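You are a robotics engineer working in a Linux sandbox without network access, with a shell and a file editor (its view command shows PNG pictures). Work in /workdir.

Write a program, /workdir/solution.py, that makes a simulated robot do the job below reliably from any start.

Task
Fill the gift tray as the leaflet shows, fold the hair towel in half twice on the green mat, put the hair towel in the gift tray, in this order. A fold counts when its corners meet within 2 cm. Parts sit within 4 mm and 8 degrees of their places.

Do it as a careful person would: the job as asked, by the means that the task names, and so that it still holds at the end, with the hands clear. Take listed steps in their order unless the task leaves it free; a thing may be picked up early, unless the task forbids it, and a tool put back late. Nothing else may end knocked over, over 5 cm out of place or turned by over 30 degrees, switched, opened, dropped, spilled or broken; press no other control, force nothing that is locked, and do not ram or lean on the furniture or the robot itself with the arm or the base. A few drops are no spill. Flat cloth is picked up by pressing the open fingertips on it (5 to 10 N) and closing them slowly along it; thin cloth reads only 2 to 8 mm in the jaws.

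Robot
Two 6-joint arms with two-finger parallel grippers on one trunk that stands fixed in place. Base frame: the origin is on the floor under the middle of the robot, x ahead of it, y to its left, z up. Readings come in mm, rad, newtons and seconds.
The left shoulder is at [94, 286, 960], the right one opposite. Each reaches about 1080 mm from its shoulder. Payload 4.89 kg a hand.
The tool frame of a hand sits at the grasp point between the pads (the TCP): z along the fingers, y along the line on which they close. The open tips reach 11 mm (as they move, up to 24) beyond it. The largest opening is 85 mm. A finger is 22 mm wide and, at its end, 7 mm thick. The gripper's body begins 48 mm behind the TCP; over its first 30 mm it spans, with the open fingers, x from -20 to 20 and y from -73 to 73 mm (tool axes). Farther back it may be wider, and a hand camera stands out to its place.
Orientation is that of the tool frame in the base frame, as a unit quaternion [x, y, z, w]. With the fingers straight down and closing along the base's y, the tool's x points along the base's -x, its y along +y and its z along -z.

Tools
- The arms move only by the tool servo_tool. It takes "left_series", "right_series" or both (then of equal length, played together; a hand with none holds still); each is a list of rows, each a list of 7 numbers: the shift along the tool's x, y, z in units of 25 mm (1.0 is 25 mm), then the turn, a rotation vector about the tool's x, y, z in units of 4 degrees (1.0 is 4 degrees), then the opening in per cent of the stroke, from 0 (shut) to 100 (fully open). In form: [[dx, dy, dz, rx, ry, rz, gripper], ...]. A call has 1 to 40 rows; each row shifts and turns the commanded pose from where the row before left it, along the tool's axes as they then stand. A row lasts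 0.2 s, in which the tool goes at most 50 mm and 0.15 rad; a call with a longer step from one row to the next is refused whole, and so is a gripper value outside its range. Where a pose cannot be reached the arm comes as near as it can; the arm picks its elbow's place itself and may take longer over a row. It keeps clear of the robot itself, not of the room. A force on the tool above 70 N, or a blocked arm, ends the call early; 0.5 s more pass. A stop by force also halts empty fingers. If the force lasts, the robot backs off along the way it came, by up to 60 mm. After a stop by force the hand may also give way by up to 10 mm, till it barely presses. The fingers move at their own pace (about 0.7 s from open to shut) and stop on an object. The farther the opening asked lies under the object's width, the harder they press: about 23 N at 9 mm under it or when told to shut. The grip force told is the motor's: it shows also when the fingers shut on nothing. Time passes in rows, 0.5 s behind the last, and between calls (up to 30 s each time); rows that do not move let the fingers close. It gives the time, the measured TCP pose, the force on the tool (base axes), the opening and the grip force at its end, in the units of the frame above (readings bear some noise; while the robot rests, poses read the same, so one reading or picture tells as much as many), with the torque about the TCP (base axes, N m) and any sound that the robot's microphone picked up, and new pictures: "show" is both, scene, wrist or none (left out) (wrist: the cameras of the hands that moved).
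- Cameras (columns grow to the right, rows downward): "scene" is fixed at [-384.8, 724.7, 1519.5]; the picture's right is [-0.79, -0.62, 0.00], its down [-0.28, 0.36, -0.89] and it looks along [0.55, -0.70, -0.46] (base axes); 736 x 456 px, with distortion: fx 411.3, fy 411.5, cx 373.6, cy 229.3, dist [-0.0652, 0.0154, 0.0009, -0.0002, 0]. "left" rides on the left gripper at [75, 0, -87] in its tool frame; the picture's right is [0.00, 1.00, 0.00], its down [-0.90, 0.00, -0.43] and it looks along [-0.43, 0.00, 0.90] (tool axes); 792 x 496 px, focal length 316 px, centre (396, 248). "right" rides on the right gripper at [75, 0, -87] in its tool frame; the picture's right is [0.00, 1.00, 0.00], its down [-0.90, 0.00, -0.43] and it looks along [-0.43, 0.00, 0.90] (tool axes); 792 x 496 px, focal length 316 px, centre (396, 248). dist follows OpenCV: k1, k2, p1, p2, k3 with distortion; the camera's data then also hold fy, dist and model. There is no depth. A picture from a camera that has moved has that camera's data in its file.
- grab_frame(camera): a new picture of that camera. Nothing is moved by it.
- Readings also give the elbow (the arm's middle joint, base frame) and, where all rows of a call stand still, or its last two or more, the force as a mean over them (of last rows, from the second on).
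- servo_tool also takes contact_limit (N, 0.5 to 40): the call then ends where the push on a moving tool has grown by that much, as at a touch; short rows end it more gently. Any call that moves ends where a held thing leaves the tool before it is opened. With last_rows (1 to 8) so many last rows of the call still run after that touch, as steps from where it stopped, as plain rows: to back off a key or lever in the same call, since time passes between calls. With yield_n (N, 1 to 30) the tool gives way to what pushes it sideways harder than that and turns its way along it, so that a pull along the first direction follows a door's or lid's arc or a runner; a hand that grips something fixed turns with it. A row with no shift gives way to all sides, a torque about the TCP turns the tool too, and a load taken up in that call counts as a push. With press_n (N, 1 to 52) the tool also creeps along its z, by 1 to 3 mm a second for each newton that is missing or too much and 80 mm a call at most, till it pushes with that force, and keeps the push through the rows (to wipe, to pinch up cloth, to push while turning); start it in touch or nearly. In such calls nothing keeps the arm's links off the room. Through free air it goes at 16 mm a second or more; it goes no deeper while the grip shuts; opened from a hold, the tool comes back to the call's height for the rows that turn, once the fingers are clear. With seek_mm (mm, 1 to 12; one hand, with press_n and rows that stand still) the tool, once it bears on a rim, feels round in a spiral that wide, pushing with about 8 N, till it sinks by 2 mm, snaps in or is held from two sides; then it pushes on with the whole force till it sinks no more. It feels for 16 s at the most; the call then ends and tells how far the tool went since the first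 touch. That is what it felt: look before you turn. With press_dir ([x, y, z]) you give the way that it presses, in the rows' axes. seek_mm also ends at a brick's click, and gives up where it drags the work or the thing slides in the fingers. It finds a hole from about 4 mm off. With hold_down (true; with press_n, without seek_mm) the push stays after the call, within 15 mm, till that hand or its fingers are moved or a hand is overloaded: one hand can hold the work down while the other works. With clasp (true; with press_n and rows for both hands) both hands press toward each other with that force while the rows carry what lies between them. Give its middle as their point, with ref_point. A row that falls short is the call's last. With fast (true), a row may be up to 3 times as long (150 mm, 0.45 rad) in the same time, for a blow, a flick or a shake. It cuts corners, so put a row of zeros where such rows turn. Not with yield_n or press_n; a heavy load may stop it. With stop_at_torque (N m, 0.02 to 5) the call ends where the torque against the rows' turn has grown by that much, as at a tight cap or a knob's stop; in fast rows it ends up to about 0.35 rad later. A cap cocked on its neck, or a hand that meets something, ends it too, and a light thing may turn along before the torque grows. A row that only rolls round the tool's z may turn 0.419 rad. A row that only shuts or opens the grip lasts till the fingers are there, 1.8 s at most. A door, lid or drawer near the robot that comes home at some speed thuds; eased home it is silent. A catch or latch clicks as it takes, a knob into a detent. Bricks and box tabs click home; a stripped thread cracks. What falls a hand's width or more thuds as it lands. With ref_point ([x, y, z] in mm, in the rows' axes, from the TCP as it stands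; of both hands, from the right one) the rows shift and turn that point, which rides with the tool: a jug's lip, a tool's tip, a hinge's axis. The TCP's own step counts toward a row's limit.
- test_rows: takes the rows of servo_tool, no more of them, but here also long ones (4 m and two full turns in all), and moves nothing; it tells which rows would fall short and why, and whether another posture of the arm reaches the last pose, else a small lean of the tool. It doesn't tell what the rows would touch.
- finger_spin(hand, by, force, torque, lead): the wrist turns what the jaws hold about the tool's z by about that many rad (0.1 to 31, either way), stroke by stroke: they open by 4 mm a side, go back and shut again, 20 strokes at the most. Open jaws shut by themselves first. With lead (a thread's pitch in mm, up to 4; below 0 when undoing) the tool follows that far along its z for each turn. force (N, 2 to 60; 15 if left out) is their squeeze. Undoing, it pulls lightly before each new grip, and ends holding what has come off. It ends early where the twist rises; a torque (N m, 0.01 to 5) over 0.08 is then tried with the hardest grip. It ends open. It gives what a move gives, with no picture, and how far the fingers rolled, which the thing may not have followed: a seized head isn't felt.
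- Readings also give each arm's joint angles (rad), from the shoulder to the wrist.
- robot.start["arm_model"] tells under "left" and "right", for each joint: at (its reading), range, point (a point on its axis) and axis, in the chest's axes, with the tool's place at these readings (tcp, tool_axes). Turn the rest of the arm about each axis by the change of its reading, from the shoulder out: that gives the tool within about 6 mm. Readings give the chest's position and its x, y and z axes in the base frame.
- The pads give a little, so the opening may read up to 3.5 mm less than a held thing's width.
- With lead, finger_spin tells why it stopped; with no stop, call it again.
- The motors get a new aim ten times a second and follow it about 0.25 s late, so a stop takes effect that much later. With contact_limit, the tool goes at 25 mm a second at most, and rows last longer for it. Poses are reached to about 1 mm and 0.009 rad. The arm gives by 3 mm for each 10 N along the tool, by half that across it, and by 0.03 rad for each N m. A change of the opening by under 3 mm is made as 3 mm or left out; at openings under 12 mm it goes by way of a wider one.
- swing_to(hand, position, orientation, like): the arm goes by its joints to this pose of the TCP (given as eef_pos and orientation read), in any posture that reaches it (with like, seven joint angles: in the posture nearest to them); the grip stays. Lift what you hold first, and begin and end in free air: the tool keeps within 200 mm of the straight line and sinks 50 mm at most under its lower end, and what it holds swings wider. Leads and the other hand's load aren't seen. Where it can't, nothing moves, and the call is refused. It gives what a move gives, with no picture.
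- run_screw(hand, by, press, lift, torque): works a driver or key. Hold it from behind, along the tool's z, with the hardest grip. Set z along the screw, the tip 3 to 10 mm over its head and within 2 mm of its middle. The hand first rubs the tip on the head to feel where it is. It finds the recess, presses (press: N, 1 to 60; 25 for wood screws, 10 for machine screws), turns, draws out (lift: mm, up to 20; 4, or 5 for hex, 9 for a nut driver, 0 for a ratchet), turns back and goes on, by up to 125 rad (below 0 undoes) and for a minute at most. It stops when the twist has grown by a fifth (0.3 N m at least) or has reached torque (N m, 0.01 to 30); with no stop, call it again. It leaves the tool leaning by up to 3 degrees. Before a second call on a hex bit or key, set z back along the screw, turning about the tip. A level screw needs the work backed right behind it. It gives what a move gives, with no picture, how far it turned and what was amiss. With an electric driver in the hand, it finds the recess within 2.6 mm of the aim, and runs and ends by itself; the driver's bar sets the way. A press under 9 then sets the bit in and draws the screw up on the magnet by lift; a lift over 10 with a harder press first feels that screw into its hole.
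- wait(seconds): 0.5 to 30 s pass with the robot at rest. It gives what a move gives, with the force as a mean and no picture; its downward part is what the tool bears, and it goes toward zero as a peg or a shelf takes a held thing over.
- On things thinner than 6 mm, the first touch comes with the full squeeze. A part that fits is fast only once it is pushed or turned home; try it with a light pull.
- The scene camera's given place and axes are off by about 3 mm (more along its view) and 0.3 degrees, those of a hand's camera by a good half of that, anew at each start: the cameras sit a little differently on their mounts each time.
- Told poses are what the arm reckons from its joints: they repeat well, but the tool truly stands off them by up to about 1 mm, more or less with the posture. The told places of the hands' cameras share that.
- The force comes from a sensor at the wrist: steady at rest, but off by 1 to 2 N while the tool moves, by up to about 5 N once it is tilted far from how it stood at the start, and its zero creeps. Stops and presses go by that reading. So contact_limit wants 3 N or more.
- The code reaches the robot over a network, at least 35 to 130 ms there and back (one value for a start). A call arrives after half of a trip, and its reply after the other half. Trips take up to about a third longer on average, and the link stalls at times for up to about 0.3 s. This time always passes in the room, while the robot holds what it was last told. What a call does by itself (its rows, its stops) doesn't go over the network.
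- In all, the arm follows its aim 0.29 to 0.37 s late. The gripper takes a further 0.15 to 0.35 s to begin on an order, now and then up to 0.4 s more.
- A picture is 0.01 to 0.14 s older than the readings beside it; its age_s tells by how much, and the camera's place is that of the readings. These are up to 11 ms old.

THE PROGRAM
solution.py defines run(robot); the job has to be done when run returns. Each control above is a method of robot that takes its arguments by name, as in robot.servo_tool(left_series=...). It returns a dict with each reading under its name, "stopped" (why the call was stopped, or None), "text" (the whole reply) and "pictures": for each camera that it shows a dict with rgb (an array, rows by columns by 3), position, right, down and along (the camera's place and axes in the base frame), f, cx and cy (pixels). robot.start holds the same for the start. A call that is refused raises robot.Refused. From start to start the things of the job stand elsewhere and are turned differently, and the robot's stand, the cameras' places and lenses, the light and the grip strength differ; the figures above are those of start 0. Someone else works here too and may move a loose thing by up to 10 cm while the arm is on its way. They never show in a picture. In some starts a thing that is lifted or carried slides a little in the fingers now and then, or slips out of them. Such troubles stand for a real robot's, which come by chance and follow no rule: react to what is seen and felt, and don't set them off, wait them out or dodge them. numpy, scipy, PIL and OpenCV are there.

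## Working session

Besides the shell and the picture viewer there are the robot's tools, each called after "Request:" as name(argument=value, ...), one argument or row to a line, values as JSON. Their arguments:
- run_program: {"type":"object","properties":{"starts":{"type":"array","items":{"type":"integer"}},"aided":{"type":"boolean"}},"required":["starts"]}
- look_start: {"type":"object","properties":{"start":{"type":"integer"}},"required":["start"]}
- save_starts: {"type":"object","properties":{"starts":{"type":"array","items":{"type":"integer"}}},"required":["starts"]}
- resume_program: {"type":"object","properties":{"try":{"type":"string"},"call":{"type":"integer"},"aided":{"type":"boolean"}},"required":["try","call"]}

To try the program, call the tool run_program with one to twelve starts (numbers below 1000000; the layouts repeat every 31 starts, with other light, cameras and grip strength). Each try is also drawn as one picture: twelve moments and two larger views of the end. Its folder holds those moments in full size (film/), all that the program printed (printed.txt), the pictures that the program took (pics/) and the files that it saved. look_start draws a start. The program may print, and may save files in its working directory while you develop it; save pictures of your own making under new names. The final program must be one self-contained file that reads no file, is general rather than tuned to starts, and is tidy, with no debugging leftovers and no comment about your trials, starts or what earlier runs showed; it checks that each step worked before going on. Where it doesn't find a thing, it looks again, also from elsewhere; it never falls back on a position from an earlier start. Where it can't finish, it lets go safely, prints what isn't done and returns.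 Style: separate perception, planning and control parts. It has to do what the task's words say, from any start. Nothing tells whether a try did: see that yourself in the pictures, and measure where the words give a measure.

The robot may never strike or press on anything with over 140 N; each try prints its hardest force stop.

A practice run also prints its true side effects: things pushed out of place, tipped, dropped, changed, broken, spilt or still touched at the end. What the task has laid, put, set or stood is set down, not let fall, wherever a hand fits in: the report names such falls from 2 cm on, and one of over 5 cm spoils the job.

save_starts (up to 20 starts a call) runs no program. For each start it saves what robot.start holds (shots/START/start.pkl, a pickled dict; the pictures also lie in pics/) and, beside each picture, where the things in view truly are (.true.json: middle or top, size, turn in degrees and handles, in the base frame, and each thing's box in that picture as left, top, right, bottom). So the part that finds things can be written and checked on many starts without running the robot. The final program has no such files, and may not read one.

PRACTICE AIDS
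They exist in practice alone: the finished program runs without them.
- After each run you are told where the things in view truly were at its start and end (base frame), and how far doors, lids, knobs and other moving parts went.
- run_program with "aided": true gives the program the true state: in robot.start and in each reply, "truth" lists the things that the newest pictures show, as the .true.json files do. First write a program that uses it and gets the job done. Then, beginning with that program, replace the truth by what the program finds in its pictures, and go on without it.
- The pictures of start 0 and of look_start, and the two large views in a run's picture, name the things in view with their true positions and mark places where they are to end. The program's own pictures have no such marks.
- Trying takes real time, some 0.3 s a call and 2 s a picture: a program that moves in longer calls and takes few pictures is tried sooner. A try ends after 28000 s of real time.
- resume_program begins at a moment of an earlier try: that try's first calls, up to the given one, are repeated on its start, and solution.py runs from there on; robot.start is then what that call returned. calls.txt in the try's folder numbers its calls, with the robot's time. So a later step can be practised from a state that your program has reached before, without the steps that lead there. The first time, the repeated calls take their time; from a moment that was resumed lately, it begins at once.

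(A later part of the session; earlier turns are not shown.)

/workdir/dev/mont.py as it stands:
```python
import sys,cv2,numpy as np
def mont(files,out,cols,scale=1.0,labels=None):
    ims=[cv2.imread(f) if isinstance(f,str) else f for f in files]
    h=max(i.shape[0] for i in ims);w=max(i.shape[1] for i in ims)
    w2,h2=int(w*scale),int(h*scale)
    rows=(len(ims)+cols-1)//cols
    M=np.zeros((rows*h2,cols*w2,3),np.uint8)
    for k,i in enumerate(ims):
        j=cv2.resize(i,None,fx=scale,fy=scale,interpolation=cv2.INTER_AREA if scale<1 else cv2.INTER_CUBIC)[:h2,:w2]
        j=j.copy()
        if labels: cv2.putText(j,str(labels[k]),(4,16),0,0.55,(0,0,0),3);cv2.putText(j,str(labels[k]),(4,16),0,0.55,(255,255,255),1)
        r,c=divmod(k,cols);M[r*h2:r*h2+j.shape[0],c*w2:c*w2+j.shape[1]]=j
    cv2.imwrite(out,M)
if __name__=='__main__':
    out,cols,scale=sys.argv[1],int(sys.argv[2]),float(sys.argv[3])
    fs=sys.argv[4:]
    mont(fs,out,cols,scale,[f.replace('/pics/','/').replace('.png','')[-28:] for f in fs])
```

```bash
cd /workdir && ls && ls dev runs | head -100
```

```text
__pycache__
dev
flat.pkl
fold1.pkl
fold2.pkl
pics
runs
shots
solution.py
start0
view
dev:
e1.py
e10.py
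e11.py
e12.py
e13.py
e14.py
e2.py
e3.py
e4.py
e5.py
e6.py
e7.py
e8.py
e9.py
fake.py
fitcoll.py
fitcoll2.py
fitcoll3.py
geo.py
heaps.py
last.sh
lib0.py
mk.sh
mkv.sh
mont.py
p1_base.py
p2_control.py
pics.sh
summ.py
t_kin.py
x_common.py

runs:
002_start1
004_start0
005_start0
006_start0
007_start0
008_start0
009_start0
010_start0
011_start0
012_start0
014_start0
014_start31
014_start62
014_start93
015_start0
015_start31
015_start62
015_start93
016_start0
016_start124
016_start155
016_start31
016_start62
016_start93
017_start0
018_start62
019_start124
020_start124
021_start62
022_start0
023_start0
024_start62
025_start124
026_start0
026_start124
026_start155
026_start31
026_start62
026_start93
027_start0
027_start124
027_start155
027_start31
027_start62
027_start93
```

```bash
cd /workdir && cat dev/p1_base.py dev/p2_control.py dev/x_common.py | cut -c1-220
```

```text
import itertools
from dataclasses import dataclass

import cv2
import numpy as np
from scipy import ndimage, optimize
from scipy.spatial.transform import Rotation

HANDS = ("left", "right")
UP = np.array([0.0, 0.0, 1.0])


# ---------------------------------------------------------------- geometry

def unit(v):
    v = np.asarray(v, float)
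    return v / max(np.linalg.norm(v), 1e-9)


def length(v):
    return float(np.linalg.norm(v))


def heading(angle):
    return np.array([np.cos(angle), np.sin(angle)])


def bearing(v):
    return float(np.arctan2(v[1], v[0]))


def leftward(v):
    return np.array([-v[1], v[0]])


def wrap(angle, period=2 * np.pi):
    return (angle + period / 2) % period - period / 2


def at(xy, z):
    return np.array([xy[0], xy[1], z], float)


def turn(axis, angle):
    return Rotation.from_rotvec(unit(axis) * angle).as_matrix()


def tool_axes(yaw, tilt=0.0):
    """Fingers down, the camera facing `yaw`; `tilt` swings the fingertips that way too."""
    return turn(UP, yaw) @ turn([0, 1, 0], -tilt) @ np.diag([-1.0, 1.0, -1.0])


@dataclass
class Pose:
    p: np.ndarray
    R: np.ndarray

    def shifted(self, by):
        return Pose(self.p + by, self.R)

    def toward(self, other, share):
        spin = Rotation.from_matrix(self.R.T @ other.R).as_rotvec()
        return Pose(self.p + share * (other.p - self.p),
                    self.R @ Rotation.from_rotvec(share * spin).as_matrix())

    def angle_to(self, other):
        return float(Rotation.from_matrix(self.R.T @ other.R).magnitude())


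def other_hand(hand):
    return HANDS[1 - HANDS.index(hand)]


class Arm:
    """Closed-form kinematics of one arm in its elbow-up posture."""

    def __init__(self, model, chest):
        pts = np.array(model["point"], float) + chest
        axis = np.array(model["axis"], float)
        self.base = pts[0]
        self.limits = np.array(model["range"], float)[[0, 1, 3, 4, 5, 6]]
        self.mirror = -axis[0][2]
        side = axis[1]

        def in_plane(a, b):
            return length((b - a) - ((b - a) @ side) * side)

        self.upper = in_plane(pts[1], pts[3])
        self.fore = in_plane(pts[3], pts[4])
        self.shoulder_offset = (pts[1] - pts[0]) @ side
        self.wrist_offset = (pts[5] - pts[0]) @ side
        self.wrist = (pts[6] - pts[5]) @ axis[5] * self.mirror
        self.hand = (np.array(model["tcp"]) + chest - pts[5]) @ np.array(model["tool_axes"])[2]

    def solve(self, pose):
        """Joint angles and link points for a pose, or None where it is out of reach."""
        z = pose.R[:, 2]
        centre = pose.p - self.hand * z
        radius = length((centre - self.base)[:2])
        if radius < 1.5 * abs(self.wrist_offset):
            return None
        azimuth = bearing(centre - self.base) - np.arcsin(self.wrist_offset / radius)
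        ahead = at(heading(azimuth), 0.0)
        side = np.cross(UP, ahead)
        if abs(z @ side) > 0.95:
            return None
        neck = unit(np.cross(z, side))
        wrist = centre - self.wrist * neck - self.wrist_offset * side
        r, h = (wrist - self.base) @ ahead, wrist[2] - self.base[2]
        bend = (r * r + h * h - self.upper ** 2 - self.fore ** 2) / (2 * self.upper * self.fore)
        if abs(bend) > 1:
            return None
        bend = np.arccos(bend)
        lift = np.arctan2(r, h) - np.arctan2(self.fore * np.sin(bend), self.upper + self.fore * np.cos(bend))
        pitch = np.arctan2(neck[2], neck @ ahead)
        roll = np.arctan2(pose.R[:, 1] @ neck, -pose.R[:, 0] @ neck)
        joints = np.array([-self.mirror * azimuth, lift, bend, lift + bend + pitch,
                           np.arccos(-self.mirror * z @ side), -self.mirror * roll])
        elbow = self.base + self.upper * (np.sin(lift) * ahead + np.cos(lift) * UP)
        return joints, dict(side=side, elbow=elbow, wrist=wrist, neck=neck, centre=centre)


# ----------------------------------------------------------------- control

ROW_TIME = 0.2
STROKE = 85.0
GIVE = 0.3          # mm that the arm yields along the tool for each newton


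class Hands:
    """Turns poses in the base frame into servo rows and keeps the latest readings."""

    def __init__(self, robot):
        self.robot = robot
        self.reply = robot.start
        self.aim = {h: self.pose(h) for h in HANDS}
        self.jaws = {h: min(self.opening(h), STROKE) for h in HANDS}

    def pose(self, hand):
        return Pose(np.array(self.reply[hand + "_eef_pos"], float),
                    Rotation.from_quat(self.reply[hand + "_orientation"]).as_matrix())

    def opening(self, hand):
        return float(self.reply[hand + "_opening"])

    def force(self, hand):
        return np.array(self.reply[hand + "_wrist_force"], float)

    def rows(self, hand, poses, openings):
        rows, now = [], self.aim[hand]
        for pose, opening in zip(poses, openings):
            shift = now.R.T @ (pose.p - now.p) / 25.0
            spin = Rotation.from_matrix(now.R.T @ pose.R).as_rotvec(degrees=True) / 4.0
            rows.append([float(v) for v in (*shift, *spin, np.clip(opening / STROKE * 100, 0, 100))])
            now = pose
        return rows

    def play(self, tracks, jaws=None, **options):
        """Run one pose a row for each hand; `jaws` gives each hand's opening, row by row."""
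        count = len(next(iter(tracks.values())))
        jaws = {h: (jaws or {}).get(h, [self.jaws[h]] * count) for h in tracks}
        for first in range(0, count, 40):
            part = slice(first, first + 40)
            series = {h + "_series": self.rows(h, tracks[h][part], jaws[h][part]) for h in tracks}
            self.reply = self.robot.servo_tool(**series, **options)
            for hand in tracks:
                aim, now = tracks[hand][part][-1], self.pose(hand)
                if "press_n" in options:
                    aim = now.shifted(GIVE * options["press_n"] * np.array(now.R[:, 2]))
                elif self.reply["stopped"] or length(aim.p - now.p) > 2 or aim.angle_to(now) > 0.015:
                    aim = now
                self.aim[hand], self.jaws[hand] = aim, jaws[hand][part][-1]
            if self.reply["stopped"]:
                return False
        return True

    def move(self, ways, speed=200.0, jaws=None, **options):
        """Go through each hand's waypoints in step; `jaws` is the opening to reach on the way."""
        tracks = {h: [] for h in ways}
        legs = max(len(way) for way in ways.values())
        stops = {h: [self.aim[h]] + list(way) + [way[-1]] * (legs - len(way)) for h, way in ways.items()}
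        for leg in range(legs):
            ends = [s[leg:leg + 2] for s in stops.values()]
            count = max(max(length(b.p - a.p) / (speed * ROW_TIME), a.angle_to(b) / 0.14) for a, b in ends)
            count = max(1, int(np.ceil(count - 1e-6)))
            for track, (a, b) in zip(tracks.values(), ends):
                track += [a.toward(b, (k + 1) / count) for k in range(count)]
        jaws = {h: [v] * len(tracks[h]) for h, v in (jaws or {}).items()}
        return self.play(tracks, jaws, **options)

    def work_jaws(self, openings, rows=1, rest=3, **options):
        """Change the openings over so many rows with the hands at rest."""
        jaws = {h: list(np.linspace(self.jaws[h], v, rows + 1)[1:]) + [v] * rest for h, v in openings.items()}
        return self.play({h: [self.aim[h]] * (rows + rest) for h in openings}, jaws, **options)

    def picture(self, camera):
        return self.robot.grab_frame(camera=camera)["pictures"][camera]


import pickle, time
D = np.radians
FAKE = lambda r: type(r).__name__ == 'Fake'
MODEL = {"left": {"at": [-0.24958, 0.08587, 0.0, 1.67115, 1.75702, 1.57149, -0.25203], "range": [[-2.96706, 2.96706], [-1.65806, 1.95477], [0.0, 0.0], [0.03491, 2.86234], [-1.15192, 4.76475], [-2.96706, 2.96706], [-3.054
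class XH(Hands):
    def __init__(s, robot):
        super().__init__(robot); s.truth = robot.start.get('truth')
        s.arms = {h: Arm(robot.start.get('arm_model', MODEL)[h], np.array(robot.start['chest position'])) for h in HANDS}
    def play(s, *a, **k):
        ok = super().play(*a, **k)
        if s.reply.get('truth'): s.truth = s.reply['truth']
        if not ok: print('  STOP', s.reply['stopped'][:110])
        for key in s.reply:
            if 'reach' in key or 'short' in key or 'sound' in key or 'heard' in key: print('  NOTE', key, s.reply[key])
        return ok
    def picture(s, cam, name=None):
        rep = s.robot.grab_frame(camera=cam)
        if rep.get('truth'): s.truth = rep['truth']
        if name: pickle.dump((rep['pictures'][cam], rep.get('truth')), open(name + '.pkl', 'wb'))
        return rep['pictures'][cam]
    def thing(s, name):
        for t in s.truth:
            if t['name'] == name: return t
    def corners(s): return np.array(s.thing('hair towel')['own_corners'])
    def st(s, tag):
        t = s.thing('hair towel')
        print(f"{tag} t={s.reply['time']}", *[f"{h[0]}:{np.round(s.pose(h).p).astype(int).tolist()} F{s.force(h).tolist()} o={s.opening(h)}" for h in HANDS])
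        if t: print('     tw', np.array(t['own_corners']).astype(int).tolist(), t['lies_open'], t['top_z'])
    def pinch(s, poses, opening=40, press=7, rows=8, touch=True):
        s.move({h: [Pose(at(p.p, 850), p.R), Pose(at(p.p, 785), p.R)] for h, p in poses.items()}, jaws={h: opening for h in poses})
        for h, p in poses.items():
            s.move({h: [Pose(at(p.p, 750), p.R)]}, speed=25, contact_limit=4)
        s.st('touch')
        s.work_jaws({h: 0 for h in poses}, rows=rows, press_n=press)
def ease(n):
    return [(1 - np.cos(np.pi * (k + 1) / n)) / 2 for k in range(n)]
def smooth_path(points, speed, ramp=4):
    """rows along a polyline with eased start and end"""
    pts = np.array(points, float); s = np.r_[0, np.cumsum(np.linalg.norm(np.diff(pts, axis=0), axis=1))]
    n = max(2, int(np.ceil(s[-1] / (speed * ROW_TIME))))
    v = np.convolve(np.ones(n), np.hanning(ramp + 2)[1:-1]); u = np.cumsum(v) / v.sum() * s[-1]
    return np.stack([np.interp(u, s, pts[:, k]) for k in range(pts.shape[1])], 1)
def glide(b, pts, speed, ends=None):
    """both/one hand: pts = {hand: [xyz,...]}, orientation blends to ends[hand]"""
    hs = list(pts)
    P = np.hstack([np.vstack([b.aim[h].p] + [np.array(p, float) for p in pts[h]]) for h in hs])
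    Q = smooth_path(P, speed * np.sqrt(len(hs)))
    tr = {}
    for k, h in enumerate(hs):
        R1 = (ends or {}).get(h, b.aim[h].R)
        tr[h] = [Pose(q[3*k:3*k+3], b.aim[h].toward(Pose(q[:3], R1), e).R) for q, e in zip(Q, ease(len(Q)))]
    return b.play(tr)
def report(b, tag):
    c = b.corners(); d = lambda i, j: np.round(c[i] - c[j]).astype(int).tolist()
    print(tag, '0-3', d(0, 3), '1-2', d(1, 2), '0-1', d(0, 1), '3-2', d(3, 2))
RADII = np.array([42, 42, 42, 42, 42, 38, 25, 25, 12.])
def segs(A, P):
    s = A.solve(P)
    if s is None: return None
    j, l = s; p, R = P.p, P.R; z = R[:, 2]; inn = l['side'] * np.sign(A.wrist_offset); w2 = l['centre'] - 100 * l['neck']
    S = [(l['elbow'], l['wrist']), (l['wrist'] - 35 * inn, l['wrist'] + 60 * inn), (l['wrist'], w2), (w2 - 35 * l['neck'], l['centre']), (l['centre'] - 35 * z, l['centre'] + 100 * z),
         (p - 140 * z, p - 70 * z), (p - 50 * z + 30 * R[:, 1], p - 50 * z - 30 * R[:, 1]), (p + R @ [30, 0, -100], p + R @ [75, 0, -95]), (p - 40 * z, p + 10 * z)]
    t = np.linspace(0, 1, 10)[:, None]
    return np.array([a + t * (b - a) for a, b in S])
_play = XH.play
def checked_play(s, tracks, *a, **k):
    n = len(next(iter(tracks.values())))
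    for i in range(n):
        S = [segs(s.arms[h], tracks[h][i] if h in tracks else s.aim[h]) for h in HANDS]
        for h, x in zip(HANDS, S):
            if x is None: raise RuntimeError(f'{h} out of reach row {i} {tracks[h][i].p}')
        g = (np.linalg.norm(S[0][:, None, :, None] - S[1][None, :, None, :], axis=-1).min((2, 3)) - RADII[:, None] - RADII[None]).min()
        if g < 3: raise RuntimeError(f'gap {g} row {i}')
    return _play(s, tracks, *a, **k)
XH.play = checked_play
def tw(b, tag):
    c = b.corners().astype(int); print(f"{tag} t={b.reply['time']} o={[b.opening(h) for h in HANDS]} z={[round(b.pose(h).p[2]) for h in HANDS]}", c.tolist(), b.thing('hair towel')['lies_open'], b.thing('hair towel')['top
def grab(b, poses, opening, press=7, rows=8, z=780):
    b.move({h: [Pose(at(p.p, 840), p.R), Pose(at(p.p, z), p.R)] for h, p in poses.items()}, jaws={h: opening for h in poses}, speed=150)
    for h, p in poses.items():
        Hands.play(b, {h: [Pose(at(p.p, z - 5 * (k + 1)), p.R) for k in range(2 if FAKE(b.robot) else 7)]}, contact_limit=4)
    b.work_jaws({h: 0 for h in poses}, rows=rows, rest=2, press_n=press)
    if min(b.opening(h) for h in poses) < 1.5:
        b.picture('left'); b.picture('right'); tw(b, 'EMPTY'); raise SystemExit
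```

```bash
cd /workdir && cat dev/e14.py dev/mk.sh dev/mkv.sh dev/last.sh dev/pics.sh dev/geo.py
```

```text
KEYS = __KEYS__
def look(b, x=760, y=-155, z=1020, name=None):
    b.move({h: [b.aim[h].shifted([0, 0, max(0, 860 - b.aim[h].p[2])]) if b.aim[h].p[2] < 860 else b.aim[h]] for h in HANDS})
    b.move({'left': [Pose(np.array([640, 230, 950.]), tool_axes(0, 0))], 'right': [Pose(np.array([x, y, z]), tool_axes(0, D(-15)))]}, speed=240)
    b.picture('right', name)
def spread(b):
    c = b.corners()
    L = Pose(at(c[2][:2] + [-14, -4], 770), tool_axes(D(-30), D(22))); R = Pose(at(c[1][:2] + [-12, 12], 770), tool_axes(D(10), D(5)))
    b.move({'left': [Pose(at(L.p + [-30, 60, 0], 900), L.R)], 'right': [Pose(at(R.p, 900), R.R)]}, speed=240)
    grab(b, {'left': L, 'right': R}, 36)
    def go(pts, speed, **k): glide(b, {'left': [(x, -155 + w, z) for x, z, w in pts], 'right': [(x, -155 - w, z) for x, z, w in pts]}, speed, **k)
    b.move({'left': [Pose(at(L.p, 850), L.R)], 'right': [Pose(at(R.p, 850), R.R)]})
    go([(740, 1070, 150), (560, 1030, 190)], 150, ends={'left': tool_axes(D(-45), D(20)), 'right': tool_axes(D(45), D(20))})
    go([(640, 1003, 190), (700, 965, 190), (885, 790, 190), (905, 775, 190)], 130)
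    b.work_jaws({h: 30 for h in HANDS}, rows=1, rest=1)
    look(b, name='flat'); tw(b, 'flat')
FLAT = np.array([[656, -368, 747], [929, -358, 751], [921, 45, 753], [649, 49, 745.]])
def spread_of(b):
    c = b.corners(); return np.round(c[1:] - c[0]).astype(int).tolist(), [round(max(length((p - q)[:n]) for p in c for q in c)) for n in (2, 3)]
def strip(b):
    c = np.array([[657, -365, 745], [657, -364, 752], [650, 49, 752], [650, 52, 746.]]) if FAKE(b.robot) else b.corners()
    A, B = (c[2] + c[3])[:2] / 2, (c[0] + c[1])[:2] / 2; v = unit(A - B); u = -leftward(v)
    return A, B, u, v
def top(b, o, name=None):
    b.move({'right': [b.aim['right'].shifted([0, 0, 60]), Pose(at(o + [85, 0], 930), tool_axes(0, D(-15)))]}, speed=240); b.picture('right', name)
def arc(b, h, P, T, lift, R1, n=12):
    s = np.linspace(0, 1, n + 1)[1:]; p = b.aim[h].p
    glide(b, {h: [at(p[:2] + (T[:2] - p[:2]) * (1 - np.cos(np.pi * k)) / 2, p[2] + (T[2] - p[2]) * k + lift * np.sin(np.pi * k)) for k in s]}, 130, ends={h: R1})


def grab2(b, P, opening, lean, z=786, rows=8, press=7):
    b.move({h: [Pose(at(p.p, 840), p.R), Pose(at(p.p, z), p.R)] for h, p in P.items()}, jaws={h: opening for h in P}, speed=150)
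    for h, p in P.items(): Hands.play(b, {h: [Pose(at(p.p, z - 5 * (k + 1)), p.R) for k in range(2 if FAKE(b.robot) else 7)]}, contact_limit=4)
    ops = list(np.linspace(opening, 0, rows + 1)[1:]) + [0, 0]; late = [opening] + ops[:-1]
    b.play({h: [b.aim[h].shifted(at(lean * (opening - max(o, 10)) / 2, 0)) for o in late] for h in P}, {h: ops for h in P}, press_n=press)
def arcs(b, T, lift, R1, n=12):
    s = np.linspace(0, 1, n + 1)[1:]
    glide(b, {h: [at(b.aim[h].p[:2] + (t[:2] - b.aim[h].p[:2]) * (1 - np.cos(np.pi * k)) / 2, b.aim[h].p[2] + (t[2] - b.aim[h].p[2]) * k + lift * np.sin(np.pi * k)) for k in s] for h, t in T.items()}, 130, ends=R1)
def let_go(b, hs, w, opening):
    b.play({h: [b.aim[h].shifted([0, 0, z]) for z in (0, 3, 6, 6)] for h in hs}, {h: [20] + [opening] * 3 for h in hs})
    b.move({h: [b.aim[h].shifted(at(40 * w, 8)), b.aim[h].shifted(at(40 * w, 60))] for h in hs}, speed=100)
def fold1_over(b, opening, inset, short, sigma):
    c = FLAT if FAKE(b.robot) else b.corners()
    v = unit((c[3] - c[0])[:2]); u = -leftward(v); a = bearing(u); d = opening / 2 + 6
    P = {'left': Pose(at(c[2][:2] - inset * v - d * u, 770), tool_axes(a - np.pi / 2, D(20))), 'right': Pose(at(c[1][:2] + inset * v - d * u, 770), tool_axes(a + np.pi / 2, D(10)))}
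    b.move({h: [Pose(at(P[h].p, 880), P[h].R)] for h in HANDS}, speed=240)
    grab2(b, P, opening, -u, z=780); tw(b, 'pinch1')
    mid = (c[0] + c[3])[:2] / 2 + short * u - sigma * v; half = length((P['left'].p - P['right'].p)[:2]) / 2 + 2
    arcs(b, {'left': at(mid + half * v, 772), 'right': at(mid - half * v, 772)}, 85, {h: turn(at(v, 0), -D(45)) @ P[h].R for h in HANDS})
    b.picture('right'); let_go(b, HANDS, -u, 24)
    look(b, x=800, name='fold1'); tw(b, 'FOLD1')
def over_cross(b, opening, margin, side, roll, short, zl=784):
    A, B, u, v = strip(b); d = opening / 2 + margin; w = -v
    P = Pose(at(A + d * w + side * u, 770), tool_axes(bearing(u)))
    b.move({'left': [Pose(np.array([640, 480, 1000.]), tool_axes(0, 0))], 'right': [Pose(at(P.p, 900), P.R)]}, speed=240)
    grab2(b, {'right': P}, opening, w); _, B, _, _ = strip(b)
    arcs(b, {'right': at(B - short * w + side * u, zl)}, 130, {'right': turn(at(u, 0), D(roll)) @ P.R})
    let_go(b, ['right'], w, 30)
    top(b, B + 100 * v + 65 * u); print('FOLD2', spread_of(b))
    b.move({'right': [Pose(np.array([640, -480, 1000.]), tool_axes(0, 0))]}, speed=240)
    return u, v
def drag(b, u, v, beta, depth, roll=45, opening=42, end=35, z=812, side=65):
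    c = b.corners()[:, :2].mean(0) if not FAKE(b.robot) else np.array([660, -360.])
    e = c + side * u + 207 * v; s, k = np.sin(D(roll)), np.cos(D(roll))
    R = turn(at(u, 0), -D(roll)) @ tool_axes(bearing(u)); low = at(beta * k * v, -s)
    z0 = 742 + (opening / 2 + 7) * s + 21 * k; tip = opening / 2 * k - 21 * s
    b.move({'left': [Pose(at(e + 50 * v, 900), R), Pose(at(e + (20 - tip) * v, z0 + 8), R)]}, jaws={'left': opening}, speed=240)
    Hands.play(b, {'left': [Pose(at(e + (20 - tip) * v, z0 + 8 - 4 * k), R) for k in range(1, 5)]}, contact_limit=3)
    b.move({'left': [b.aim['left'].shifted(at(-(20 + depth) * v, 1))]}, speed=60); b.picture('left'); print(' at spine', spread_of(b))
    p0 = b.aim['left']; ops = list(np.linspace(opening, 0, 7)[1:]) + [0] * 3; late = [opening] + ops[:-1]
    b.play({'left': [p0.shifted(low * (opening - max(o, 12)) / 2 + [0, 0, (opening - max(o, 12)) / 12]) for o in late]}, {'left': ops})
    b.picture('left'); print(' shut', b.opening('left'), spread_of(b))
    q = b.aim['left'].p[:2]; bay = np.array([864, 235.]) - (65 - side) * u
    glide(b, {'left': [at(q + 10 * v, 790), at([bay[0] + 10, -40], 790), at([bay[0], 50], z)]}, 100); print(' before wall', b.opening('left'), spread_of(b))
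    glide(b, {'left': [at(bay + 100 * v, z)]}, 100); print(' over', spread_of(b))
    glide(b, {'left': [at(bay + 88 * v, 783)]}, 60, ends={'left': turn(at(u, 0), -D(end)) @ tool_axes(bearing(u))}); print(' down', spread_of(b))
    p0 = b.aim['left']; b.play({'left': [p0.shifted([0, 0, z]) for z in (0, 2, 4, 4)]}, {'left': [20, 24, 24, 24]})
    b.move({'left': [b.aim['left'].shifted(at(15 * v, 26)), b.aim['left'].shifted(at(25 * v, 90)), Pose(np.array([890, 235, 930.]), tool_axes(0, D(-8)))]}, speed=100); b.picture('left'); tw(b, 'BAY'); print('   spread', spread_of(b))
def run(robot):
    b = XH(robot); k = int(np.argmin([length(np.array(robot.start['left_eef_pos']) - q) for q in KEYS])); print('variant', k)
    spread(b)
    fold1_over(b, *[(36, 20, 34, 12), (36, 20, 34, 16), (40, 20, 36, 12), (36, 28, 34, 8), (32, 16, 32, 12), (36, 20, 34, 20)][k])
    drag(b, *over_cross(b, 48, 6, 32, 45, 44), *[(-1, 0), (0, 8), (-1, 8), (0, 4, 55, 38), (-1, 4, 55, 38), (-2, -6)][k])
cd /workdir; cat dev/p1_base.py dev/p2_control.py dev/x_common.py "$@" > solution.py; python3 -m py_compile solution.py; date
# build experiment with variant keys (starts 0,31,62,...)
cd /workdir; bash dev/mk.sh "$@"; python3 - <<'P'
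import pickle,os
K=[pickle.load(open(f'shots/{31*k}/start.pkl','rb'))['left_eef_pos'] for k in range(12) if os.path.exists(f'shots/{31*k}')]
s=open('solution.py').read().replace('__KEYS__',repr(K)); open('solution.py','w').write(s)
P
ls -d /workdir/runs/* | sort -t/ -k4 -n | tail -${1:-1}
# usage: pics.sh cols scale [rundir]
cd /workdir; date; d=${3:-$(bash dev/last.sh)}; python3 dev/mont.py view/a.png $1 $2 $(ls $d/pics/*.png | grep -v 000_)
import numpy as np, cv2
def proj(pic, P):
    P=np.asarray(P,float); d=P-np.array(pic['position']); z=d@np.array(pic['along'])
    x=d@np.array(pic['right'])/z; y=d@np.array(pic['down'])/z
    if 'dist' in pic:
        k1,k2,p1,p2,k3=pic['dist']; r=x*x+y*y; s=1+k1*r+k2*r*r+k3*r**3
        x,y=x*s+2*p1*x*y+p2*(r+2*x*x), y*s+p1*(r+2*y*y)+2*p2*x*y
    return np.stack([pic['f']*x+pic['cx'], pic.get('fy',pic['f'])*y+pic['cy']],-1)
def ortho(pic, c, yaw, z, w, h, res=1.0):
    """picture's up = heading yaw"""
    a=np.radians(yaw); f=np.array([np.cos(a),np.sin(a)]); l=np.array([-f[1],f[0]])
    u,v=np.meshgrid((np.arange(int(w/res))-w/res/2)*res,(np.arange(int(h/res))-h/res/2)*res)
    P=np.dstack([c[0]-u*l[0]-v*f[0], c[1]-u*l[1]-v*f[1], np.full(u.shape,z)])
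    q=proj(pic,P).astype(np.float32)
    im=cv2.remap(np.ascontiguousarray(pic['rgb'][...,::-1]),q[...,0],q[...,1],cv2.INTER_CUBIC)
    def to(p): d=np.array(p[:2])-np.array(c[:2]); return (int(round(-d@l/res+w/res/2)),int(round(-d@f/res+h/res/2)))
    return im,to
```

```bash
cd /workdir
for d in runs/027_*; do echo $d; cat $d/printed.txt | cut -c1-200; ls $d/pics | tr '\n' ' '; echo; done
```

```text
runs/027_start0
variant 0
flat t=34.0 o=[30.4, 30.0] z=[951, 1018] [[661, -369, 747], [932, -356, 753], [917, 48, 753], [647, 48, 745]] 0.99 753.0
pinch1 t=49.2 o=[4.0, 0.0] z=[772, 770] [[664, -371, 747], [916, -355, 749], [885, 45, 751], [647, 47, 745]] 0.95 763.0
  STOP stopped in row 5 (right hand): the held thing left the tool; the commanded pose is now the measured one
FOLD1 t=59.0 o=[24.0, 24.0] z=[950, 1020] [[665, -371, 747], [941, -343, 749], [916, 56, 747], [646, 47, 745]] 0.99 752.0
Traceback (most recent call last):
  File "solution.py", line 366, in run
    drag(b, *over_cross(b, 48, 6, 32, 45, 44), *[(-1, 0), (0, 8), (-1, 8), (0, 4, 55, 38), (-1, 4, 55, 38), (-2, -6)][k])
             ~~~~~~~~~~^^^^^^^^^^^^^^^^^^^^^^
  File "solution.py", line 342, in over_cross
    top(b, B + 100 * v + 65 * u); print('FOLD2', spread_of(b))
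    ~~~^^^^^^^^^^^^^^^^^^^^^^^^^
  File "solution.py", line 308, in top
    b.move({'right': [b.aim['right'].shifted([0, 0, 60]), Pose(at(o + [85, 0], 930), tool_axes(0, D(-15)))]}, speed=240); b.picture('right', name)
    ~~~~~~^^^^^^^^^^^^^^^^^^^^^^^^^^^^^^^^^^^^^^^^^^^^^^^^^^^^^^^^^^^^^^^^^^^^^^^^^^^^^^^^^^^^^^^^^^^^^^^^^^^^^^^^^^^^^^
  File "solution.py", line 189, in move
    return self.play(tracks, jaws, **options)
           ~~~~~~~~~^^^^^^^^^^^^^^^^^^^^^^^^^
  File "solution.py", line 270, in checked_play
    if x is None: raise RuntimeError(f'{h} out of reach row {i} {tracks[h][i].p}')
                  ^^^^^^^^^^^^^^^^^^^^^^^^^^^^^^^^^^^^^^^^^^^^^^^^^^^^^^^^^^^^^^^^
RuntimeError: right out of reach row 5 [ 909.43164591 -284.69440798  923.33333333]
000_left.json 000_left.png 000_right.json 000_right.png 000_scene.json 000_scene.png 016_right.json 016_right.png 026_right.json 026_right.png 032_right.json 032_right.png 
runs/027_start124
variant 4
flat t=34.1 o=[29.9, 29.7] z=[950, 1019] [[656, -370, 747], [932, -358, 746], [924, 45, 749], [651, 46, 745]] 0.99 749.0
pinch1 t=51.5 o=[3.3, 6.4] z=[771, 771] [[659, -370, 747], [915, -354, 744], [911, 36, 745], [658, 48, 745]] 0.97 754.0
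FOLD1 t=65.6 o=[23.5, 24.0] z=[948, 1019] [[630, -363, 746], [630, -368, 753], [625, 29, 752], [635, 43, 745]] 0.51 765.0
FOLD2 ([[0, -6, 5], [-11, 8, 11], [-2, 11, 20]], [18, 23])
 at spine ([[0, -6, 5], [-11, 8, 11], [-2, 11, 20]], [18, 23])
 shut 0.0 ([[0, -6, 5], [-11, 8, 11], [-2, 11, 20]], [18, 23])
 before wall 0.0 ([[0, -6, 5], [-11, 8, 11], [-2, 11, 20]], [18, 23])
 over ([[0, -6, 5], [-11, 8, 11], [-2, 11, 20]], [18, 23])
 down ([[0, -6, 5], [-11, 8, 11], [-2, 11, 20]], [18, 23])
BAY t=116.8 o=[24.0, 30.4] z=[929, 999] [[631, -363, 746], [631, -369, 751], [620, -355, 757], [629, -352, 766]] 0.27 780.0
   spread ([[0, -6, 5], [-11, 8, 11], [-2, 11, 20]], [18, 23])
000_left.json 000_left.png 000_right.json 000_right.png 000_scene.json 000_scene.png 016_right.json 016_right.png 026_right.json 026_right.png 033_right.json 033_right.png 045_right.json 045_right.png 051_left.json 051_left.png 054_left.json 054_left.png 062_left.json 062_left.png 
runs/027_start155
variant 5
flat t=36.3 o=[29.6, 30.0] z=[951, 1020] [[658, -369, 747], [933, -356, 745], [923, 45, 754], [652, 48, 745]] 0.99 754.0
pinch1 t=58.2 o=[4.8, 4.0] z=[772, 770] [[663, -370, 747], [912, -355, 745], [902, 39, 746], [657, 48, 745]] 0.95 759.0
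FOLD1 t=71.4 o=[24.4, 24.1] z=[949, 1018] [[654, -369, 746], [678, -383, 748], [610, 11, 750], [626, 41, 745]] 0.53 765.0
FOLD2 ([[24, -13, 3], [-7, 6, 5], [0, 89, 20]], [105, 106])
 at spine ([[24, -13, 3], [-7, 6, 5], [0, 89, 20]], [105, 106])
 shut 0.0 ([[24, -13, 3], [-7, 6, 5], [-1, 89, 20]], [105, 106])
 before wall 0.0 ([[24, -13, 3], [-7, 6, 5], [-1, 89, 20]], [105, 106])
 over ([[24, -13, 3], [-7, 6, 5], [-1, 89, 20]], [105, 106])
 down ([[24, -13, 3], [-7, 6, 5], [-1, 89, 20]], [105, 106])
BAY t=120.3 o=[24.1, 30.0] z=[929, 999] [[655, -367, 746], [679, -380, 749], [648, -361, 751], [654, -278, 766]] 0.27 796.0
   spread ([[24, -13, 3], [-7, 6, 5], [-1, 89, 20]], [105, 106])
000_left.json 000_left.png 000_right.json 000_right.png 000_scene.json 000_scene.png 016_right.json 016_right.png 026_right.json 026_right.png 033_right.json 033_right.png 045_right.json 045_right.png 051_left.json 051_left.png 054_left.json 054_left.png 062_left.json 062_left.png 
runs/027_start31
variant 1
flat t=30.0 o=[29.4, 30.4] z=[949, 1020] [[657, -371, 747], [932, -356, 745], [921, 45, 752], [648, 44, 745]] 0.99 752.0
pinch1 t=46.4 o=[4.7, 4.0] z=[772, 772] [[665, -373, 747], [909, -356, 745], [893, 41, 745], [655, 45, 745]] 0.95 759.0
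FOLD1 t=60.6 o=[23.6, 23.6] z=[949, 1019] [[652, -371, 747], [732, -374, 767], [686, 24, 762], [612, 35, 745]] 0.5 771.0
FOLD2 ([[82, -2, 12], [77, -5, 18], [0, 89, 12]], [122, 122])
 at spine ([[82, -2, 12], [77, -5, 18], [0, 89, 12]], [122, 122])
 shut 0.0 ([[82, -2, 11], [77, -4, 17], [0, 93, 15]], [125, 126])
 before wall 0.0 ([[82, -2, 11], [77, -4, 17], [-1, 92, 15]], [125, 125])
 over ([[82, -2, 11], [77, -4, 17], [-1, 92, 15]], [125, 125])
 down ([[82, -2, 11], [77, -4, 17], [-1, 92, 15]], [125, 125])
BAY t=114.4 o=[23.9, 30.1] z=[931, 1000] [[655, -368, 748], [737, -370, 759], [732, -372, 765], [654, -276, 763]] 0.26 799.0
   spread ([[82, -2, 11], [77, -4, 17], [-1, 92, 15]], [125, 125])
000_left.json 000_left.png 000_right.json 000_right.png 000_scene.json 000_scene.png 016_right.json 016_right.png 025_right.json 025_right.png 032_right.json 032_right.png 044_right.json 044_right.png 050_left.json 050_left.png 053_left.json 053_left.png 061_left.json 061_left.png 
runs/027_start62
variant 2
flat t=33.7 o=[29.7, 30.0] z=[950, 1020] [[655, -379, 747], [931, -359, 750], [915, 41, 754], [648, 37, 745]] 1.0 754.0
pinch1 t=51.0 o=[6.5, 5.7] z=[772, 771] [[662, -381, 747], [911, -356, 745], [891, 34, 752], [650, 36, 745]] 0.93 759.0
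FOLD1 t=64.1 o=[23.5, 25.1] z=[949, 1022] [[609, -375, 745], [609, -384, 749], [645, 12, 755], [651, 27, 745]] 0.52 764.0
FOLD2 ([[0, -9, 4], [-5, -2, 13], [-4, 0, 21]], [10, 21])
 at spine ([[0, -9, 4], [-5, -2, 13], [-4, 0, 21]], [10, 21])
 shut 8.9 ([[1, -10, 4], [-4, -2, 13], [-3, -1, 21]], [10, 21])
 before wall 8.9 ([[1, -9, 4], [-5, 0, 13], [-5, 3, 21]], [13, 22])
 over ([[4, -11, 2], [-12, 9, 11], [-14, 12, 20]], [29, 34])
 down ([[5, -11, 2], [-12, 9, 11], [-14, 13, 20]], [31, 36])
BAY t=114.7 o=[23.5, 30.0] z=[931, 998] [[800, 144, 748], [805, 133, 750], [788, 153, 759], [786, 156, 768]] 0.28 776.0
   spread ([[5, -11, 2], [-12, 9, 11], [-14, 12, 20]], [30, 35])
000_left.json 000_left.png 000_right.json 000_right.png 000_scene.json 000_scene.png 016_right.json 016_right.png 026_right.json 026_right.png 033_right.json 033_right.png 045_right.json 045_right.png 051_left.json 051_left.png 054_left.json 054_left.png 062_left.json 062_left.png 
runs/027_start93
variant 3
flat t=36.0 o=[30.0, 30.0] z=[950, 1020] [[729, -365, 745], [931, -357, 745], [923, 45, 746], [682, 47, 747]] 0.87 771.0
pinch1 t=52.8 o=[3.6, 3.6] z=[772, 769] [[742, -370, 745], [907, -359, 745], [905, 33, 748], [686, 42, 747]] 0.8 771.0
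FOLD1 t=64.7 o=[24.4, 23.5] z=[950, 1021] [[739, -371, 745], [732, -360, 758], [695, 34, 762], [686, 39, 745]] 0.48 767.0
Traceback (most recent call last):
  File "solution.py", line 366, in run
    drag(b, *over_cross(b, 48, 6, 32, 45, 44), *[(-1, 0), (0, 8), (-1, 8), (0, 4, 55, 38), (-1, 4, 55, 38), (-2, -6)][k])
             ~~~~~~~~~~^^^^^^^^^^^^^^^^^^^^^^
  File "solution.py", line 342, in over_cross
    top(b, B + 100 * v + 65 * u); print('FOLD2', spread_of(b))
    ~~~^^^^^^^^^^^^^^^^^^^^^^^^^
  File "solution.py", line 308, in top
    b.move({'right': [b.aim['right'].shifted([0, 0, 60]), Pose(at(o + [85, 0], 930), tool_axes(0, D(-15)))]}, speed=240); b.picture('right', name)
    ~~~~~~^^^^^^^^^^^^^^^^^^^^^^^^^^^^^^^^^^^^^^^^^^^^^^^^^^^^^^^^^^^^^^^^^^^^^^^^^^^^^^^^^^^^^^^^^^^^^^^^^^^^^^^^^^^^^^
  File "solution.py", line 189, in move
    return self.play(tracks, jaws, **options)
           ~~~~~~~~~^^^^^^^^^^^^^^^^^^^^^^^^^
  File "solution.py", line 270, in checked_play
    if x is None: raise RuntimeError(f'{h} out of reach row {i} {tracks[h][i].p}')
                  ^^^^^^^^^^^^^^^^^^^^^^^^^^^^^^^^^^^^^^^^^^^^^^^^^^^^^^^^^^^^^^^^
RuntimeError: right out of reach row 7 [ 875.97199423 -255.88974799  930.        ]
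000_left.json 000_left.png 000_right.json 000_right.png 000_scene.json 000_scene.png 016_right.json 016_right.png 026_right.json 026_right.png 033_right.json 033_right.png 
```

```bash
cd /workdir && python3 dev/mont.py view/a.png 3 0.6 runs/027_start62/pics/026_right.png runs/027_start62/pics/033_right.png runs/027_start62/pics/045_right.png runs/027_start62/pics/051_left.png runs/027_start62/pics/054_left.png runs/027_start62/pics/062_left.png runs/027_start31/pics/025_right.png runs/027_start31/pics/032_right.png runs/027_start155/pics/033_right.png
```

```text
(no output)
```

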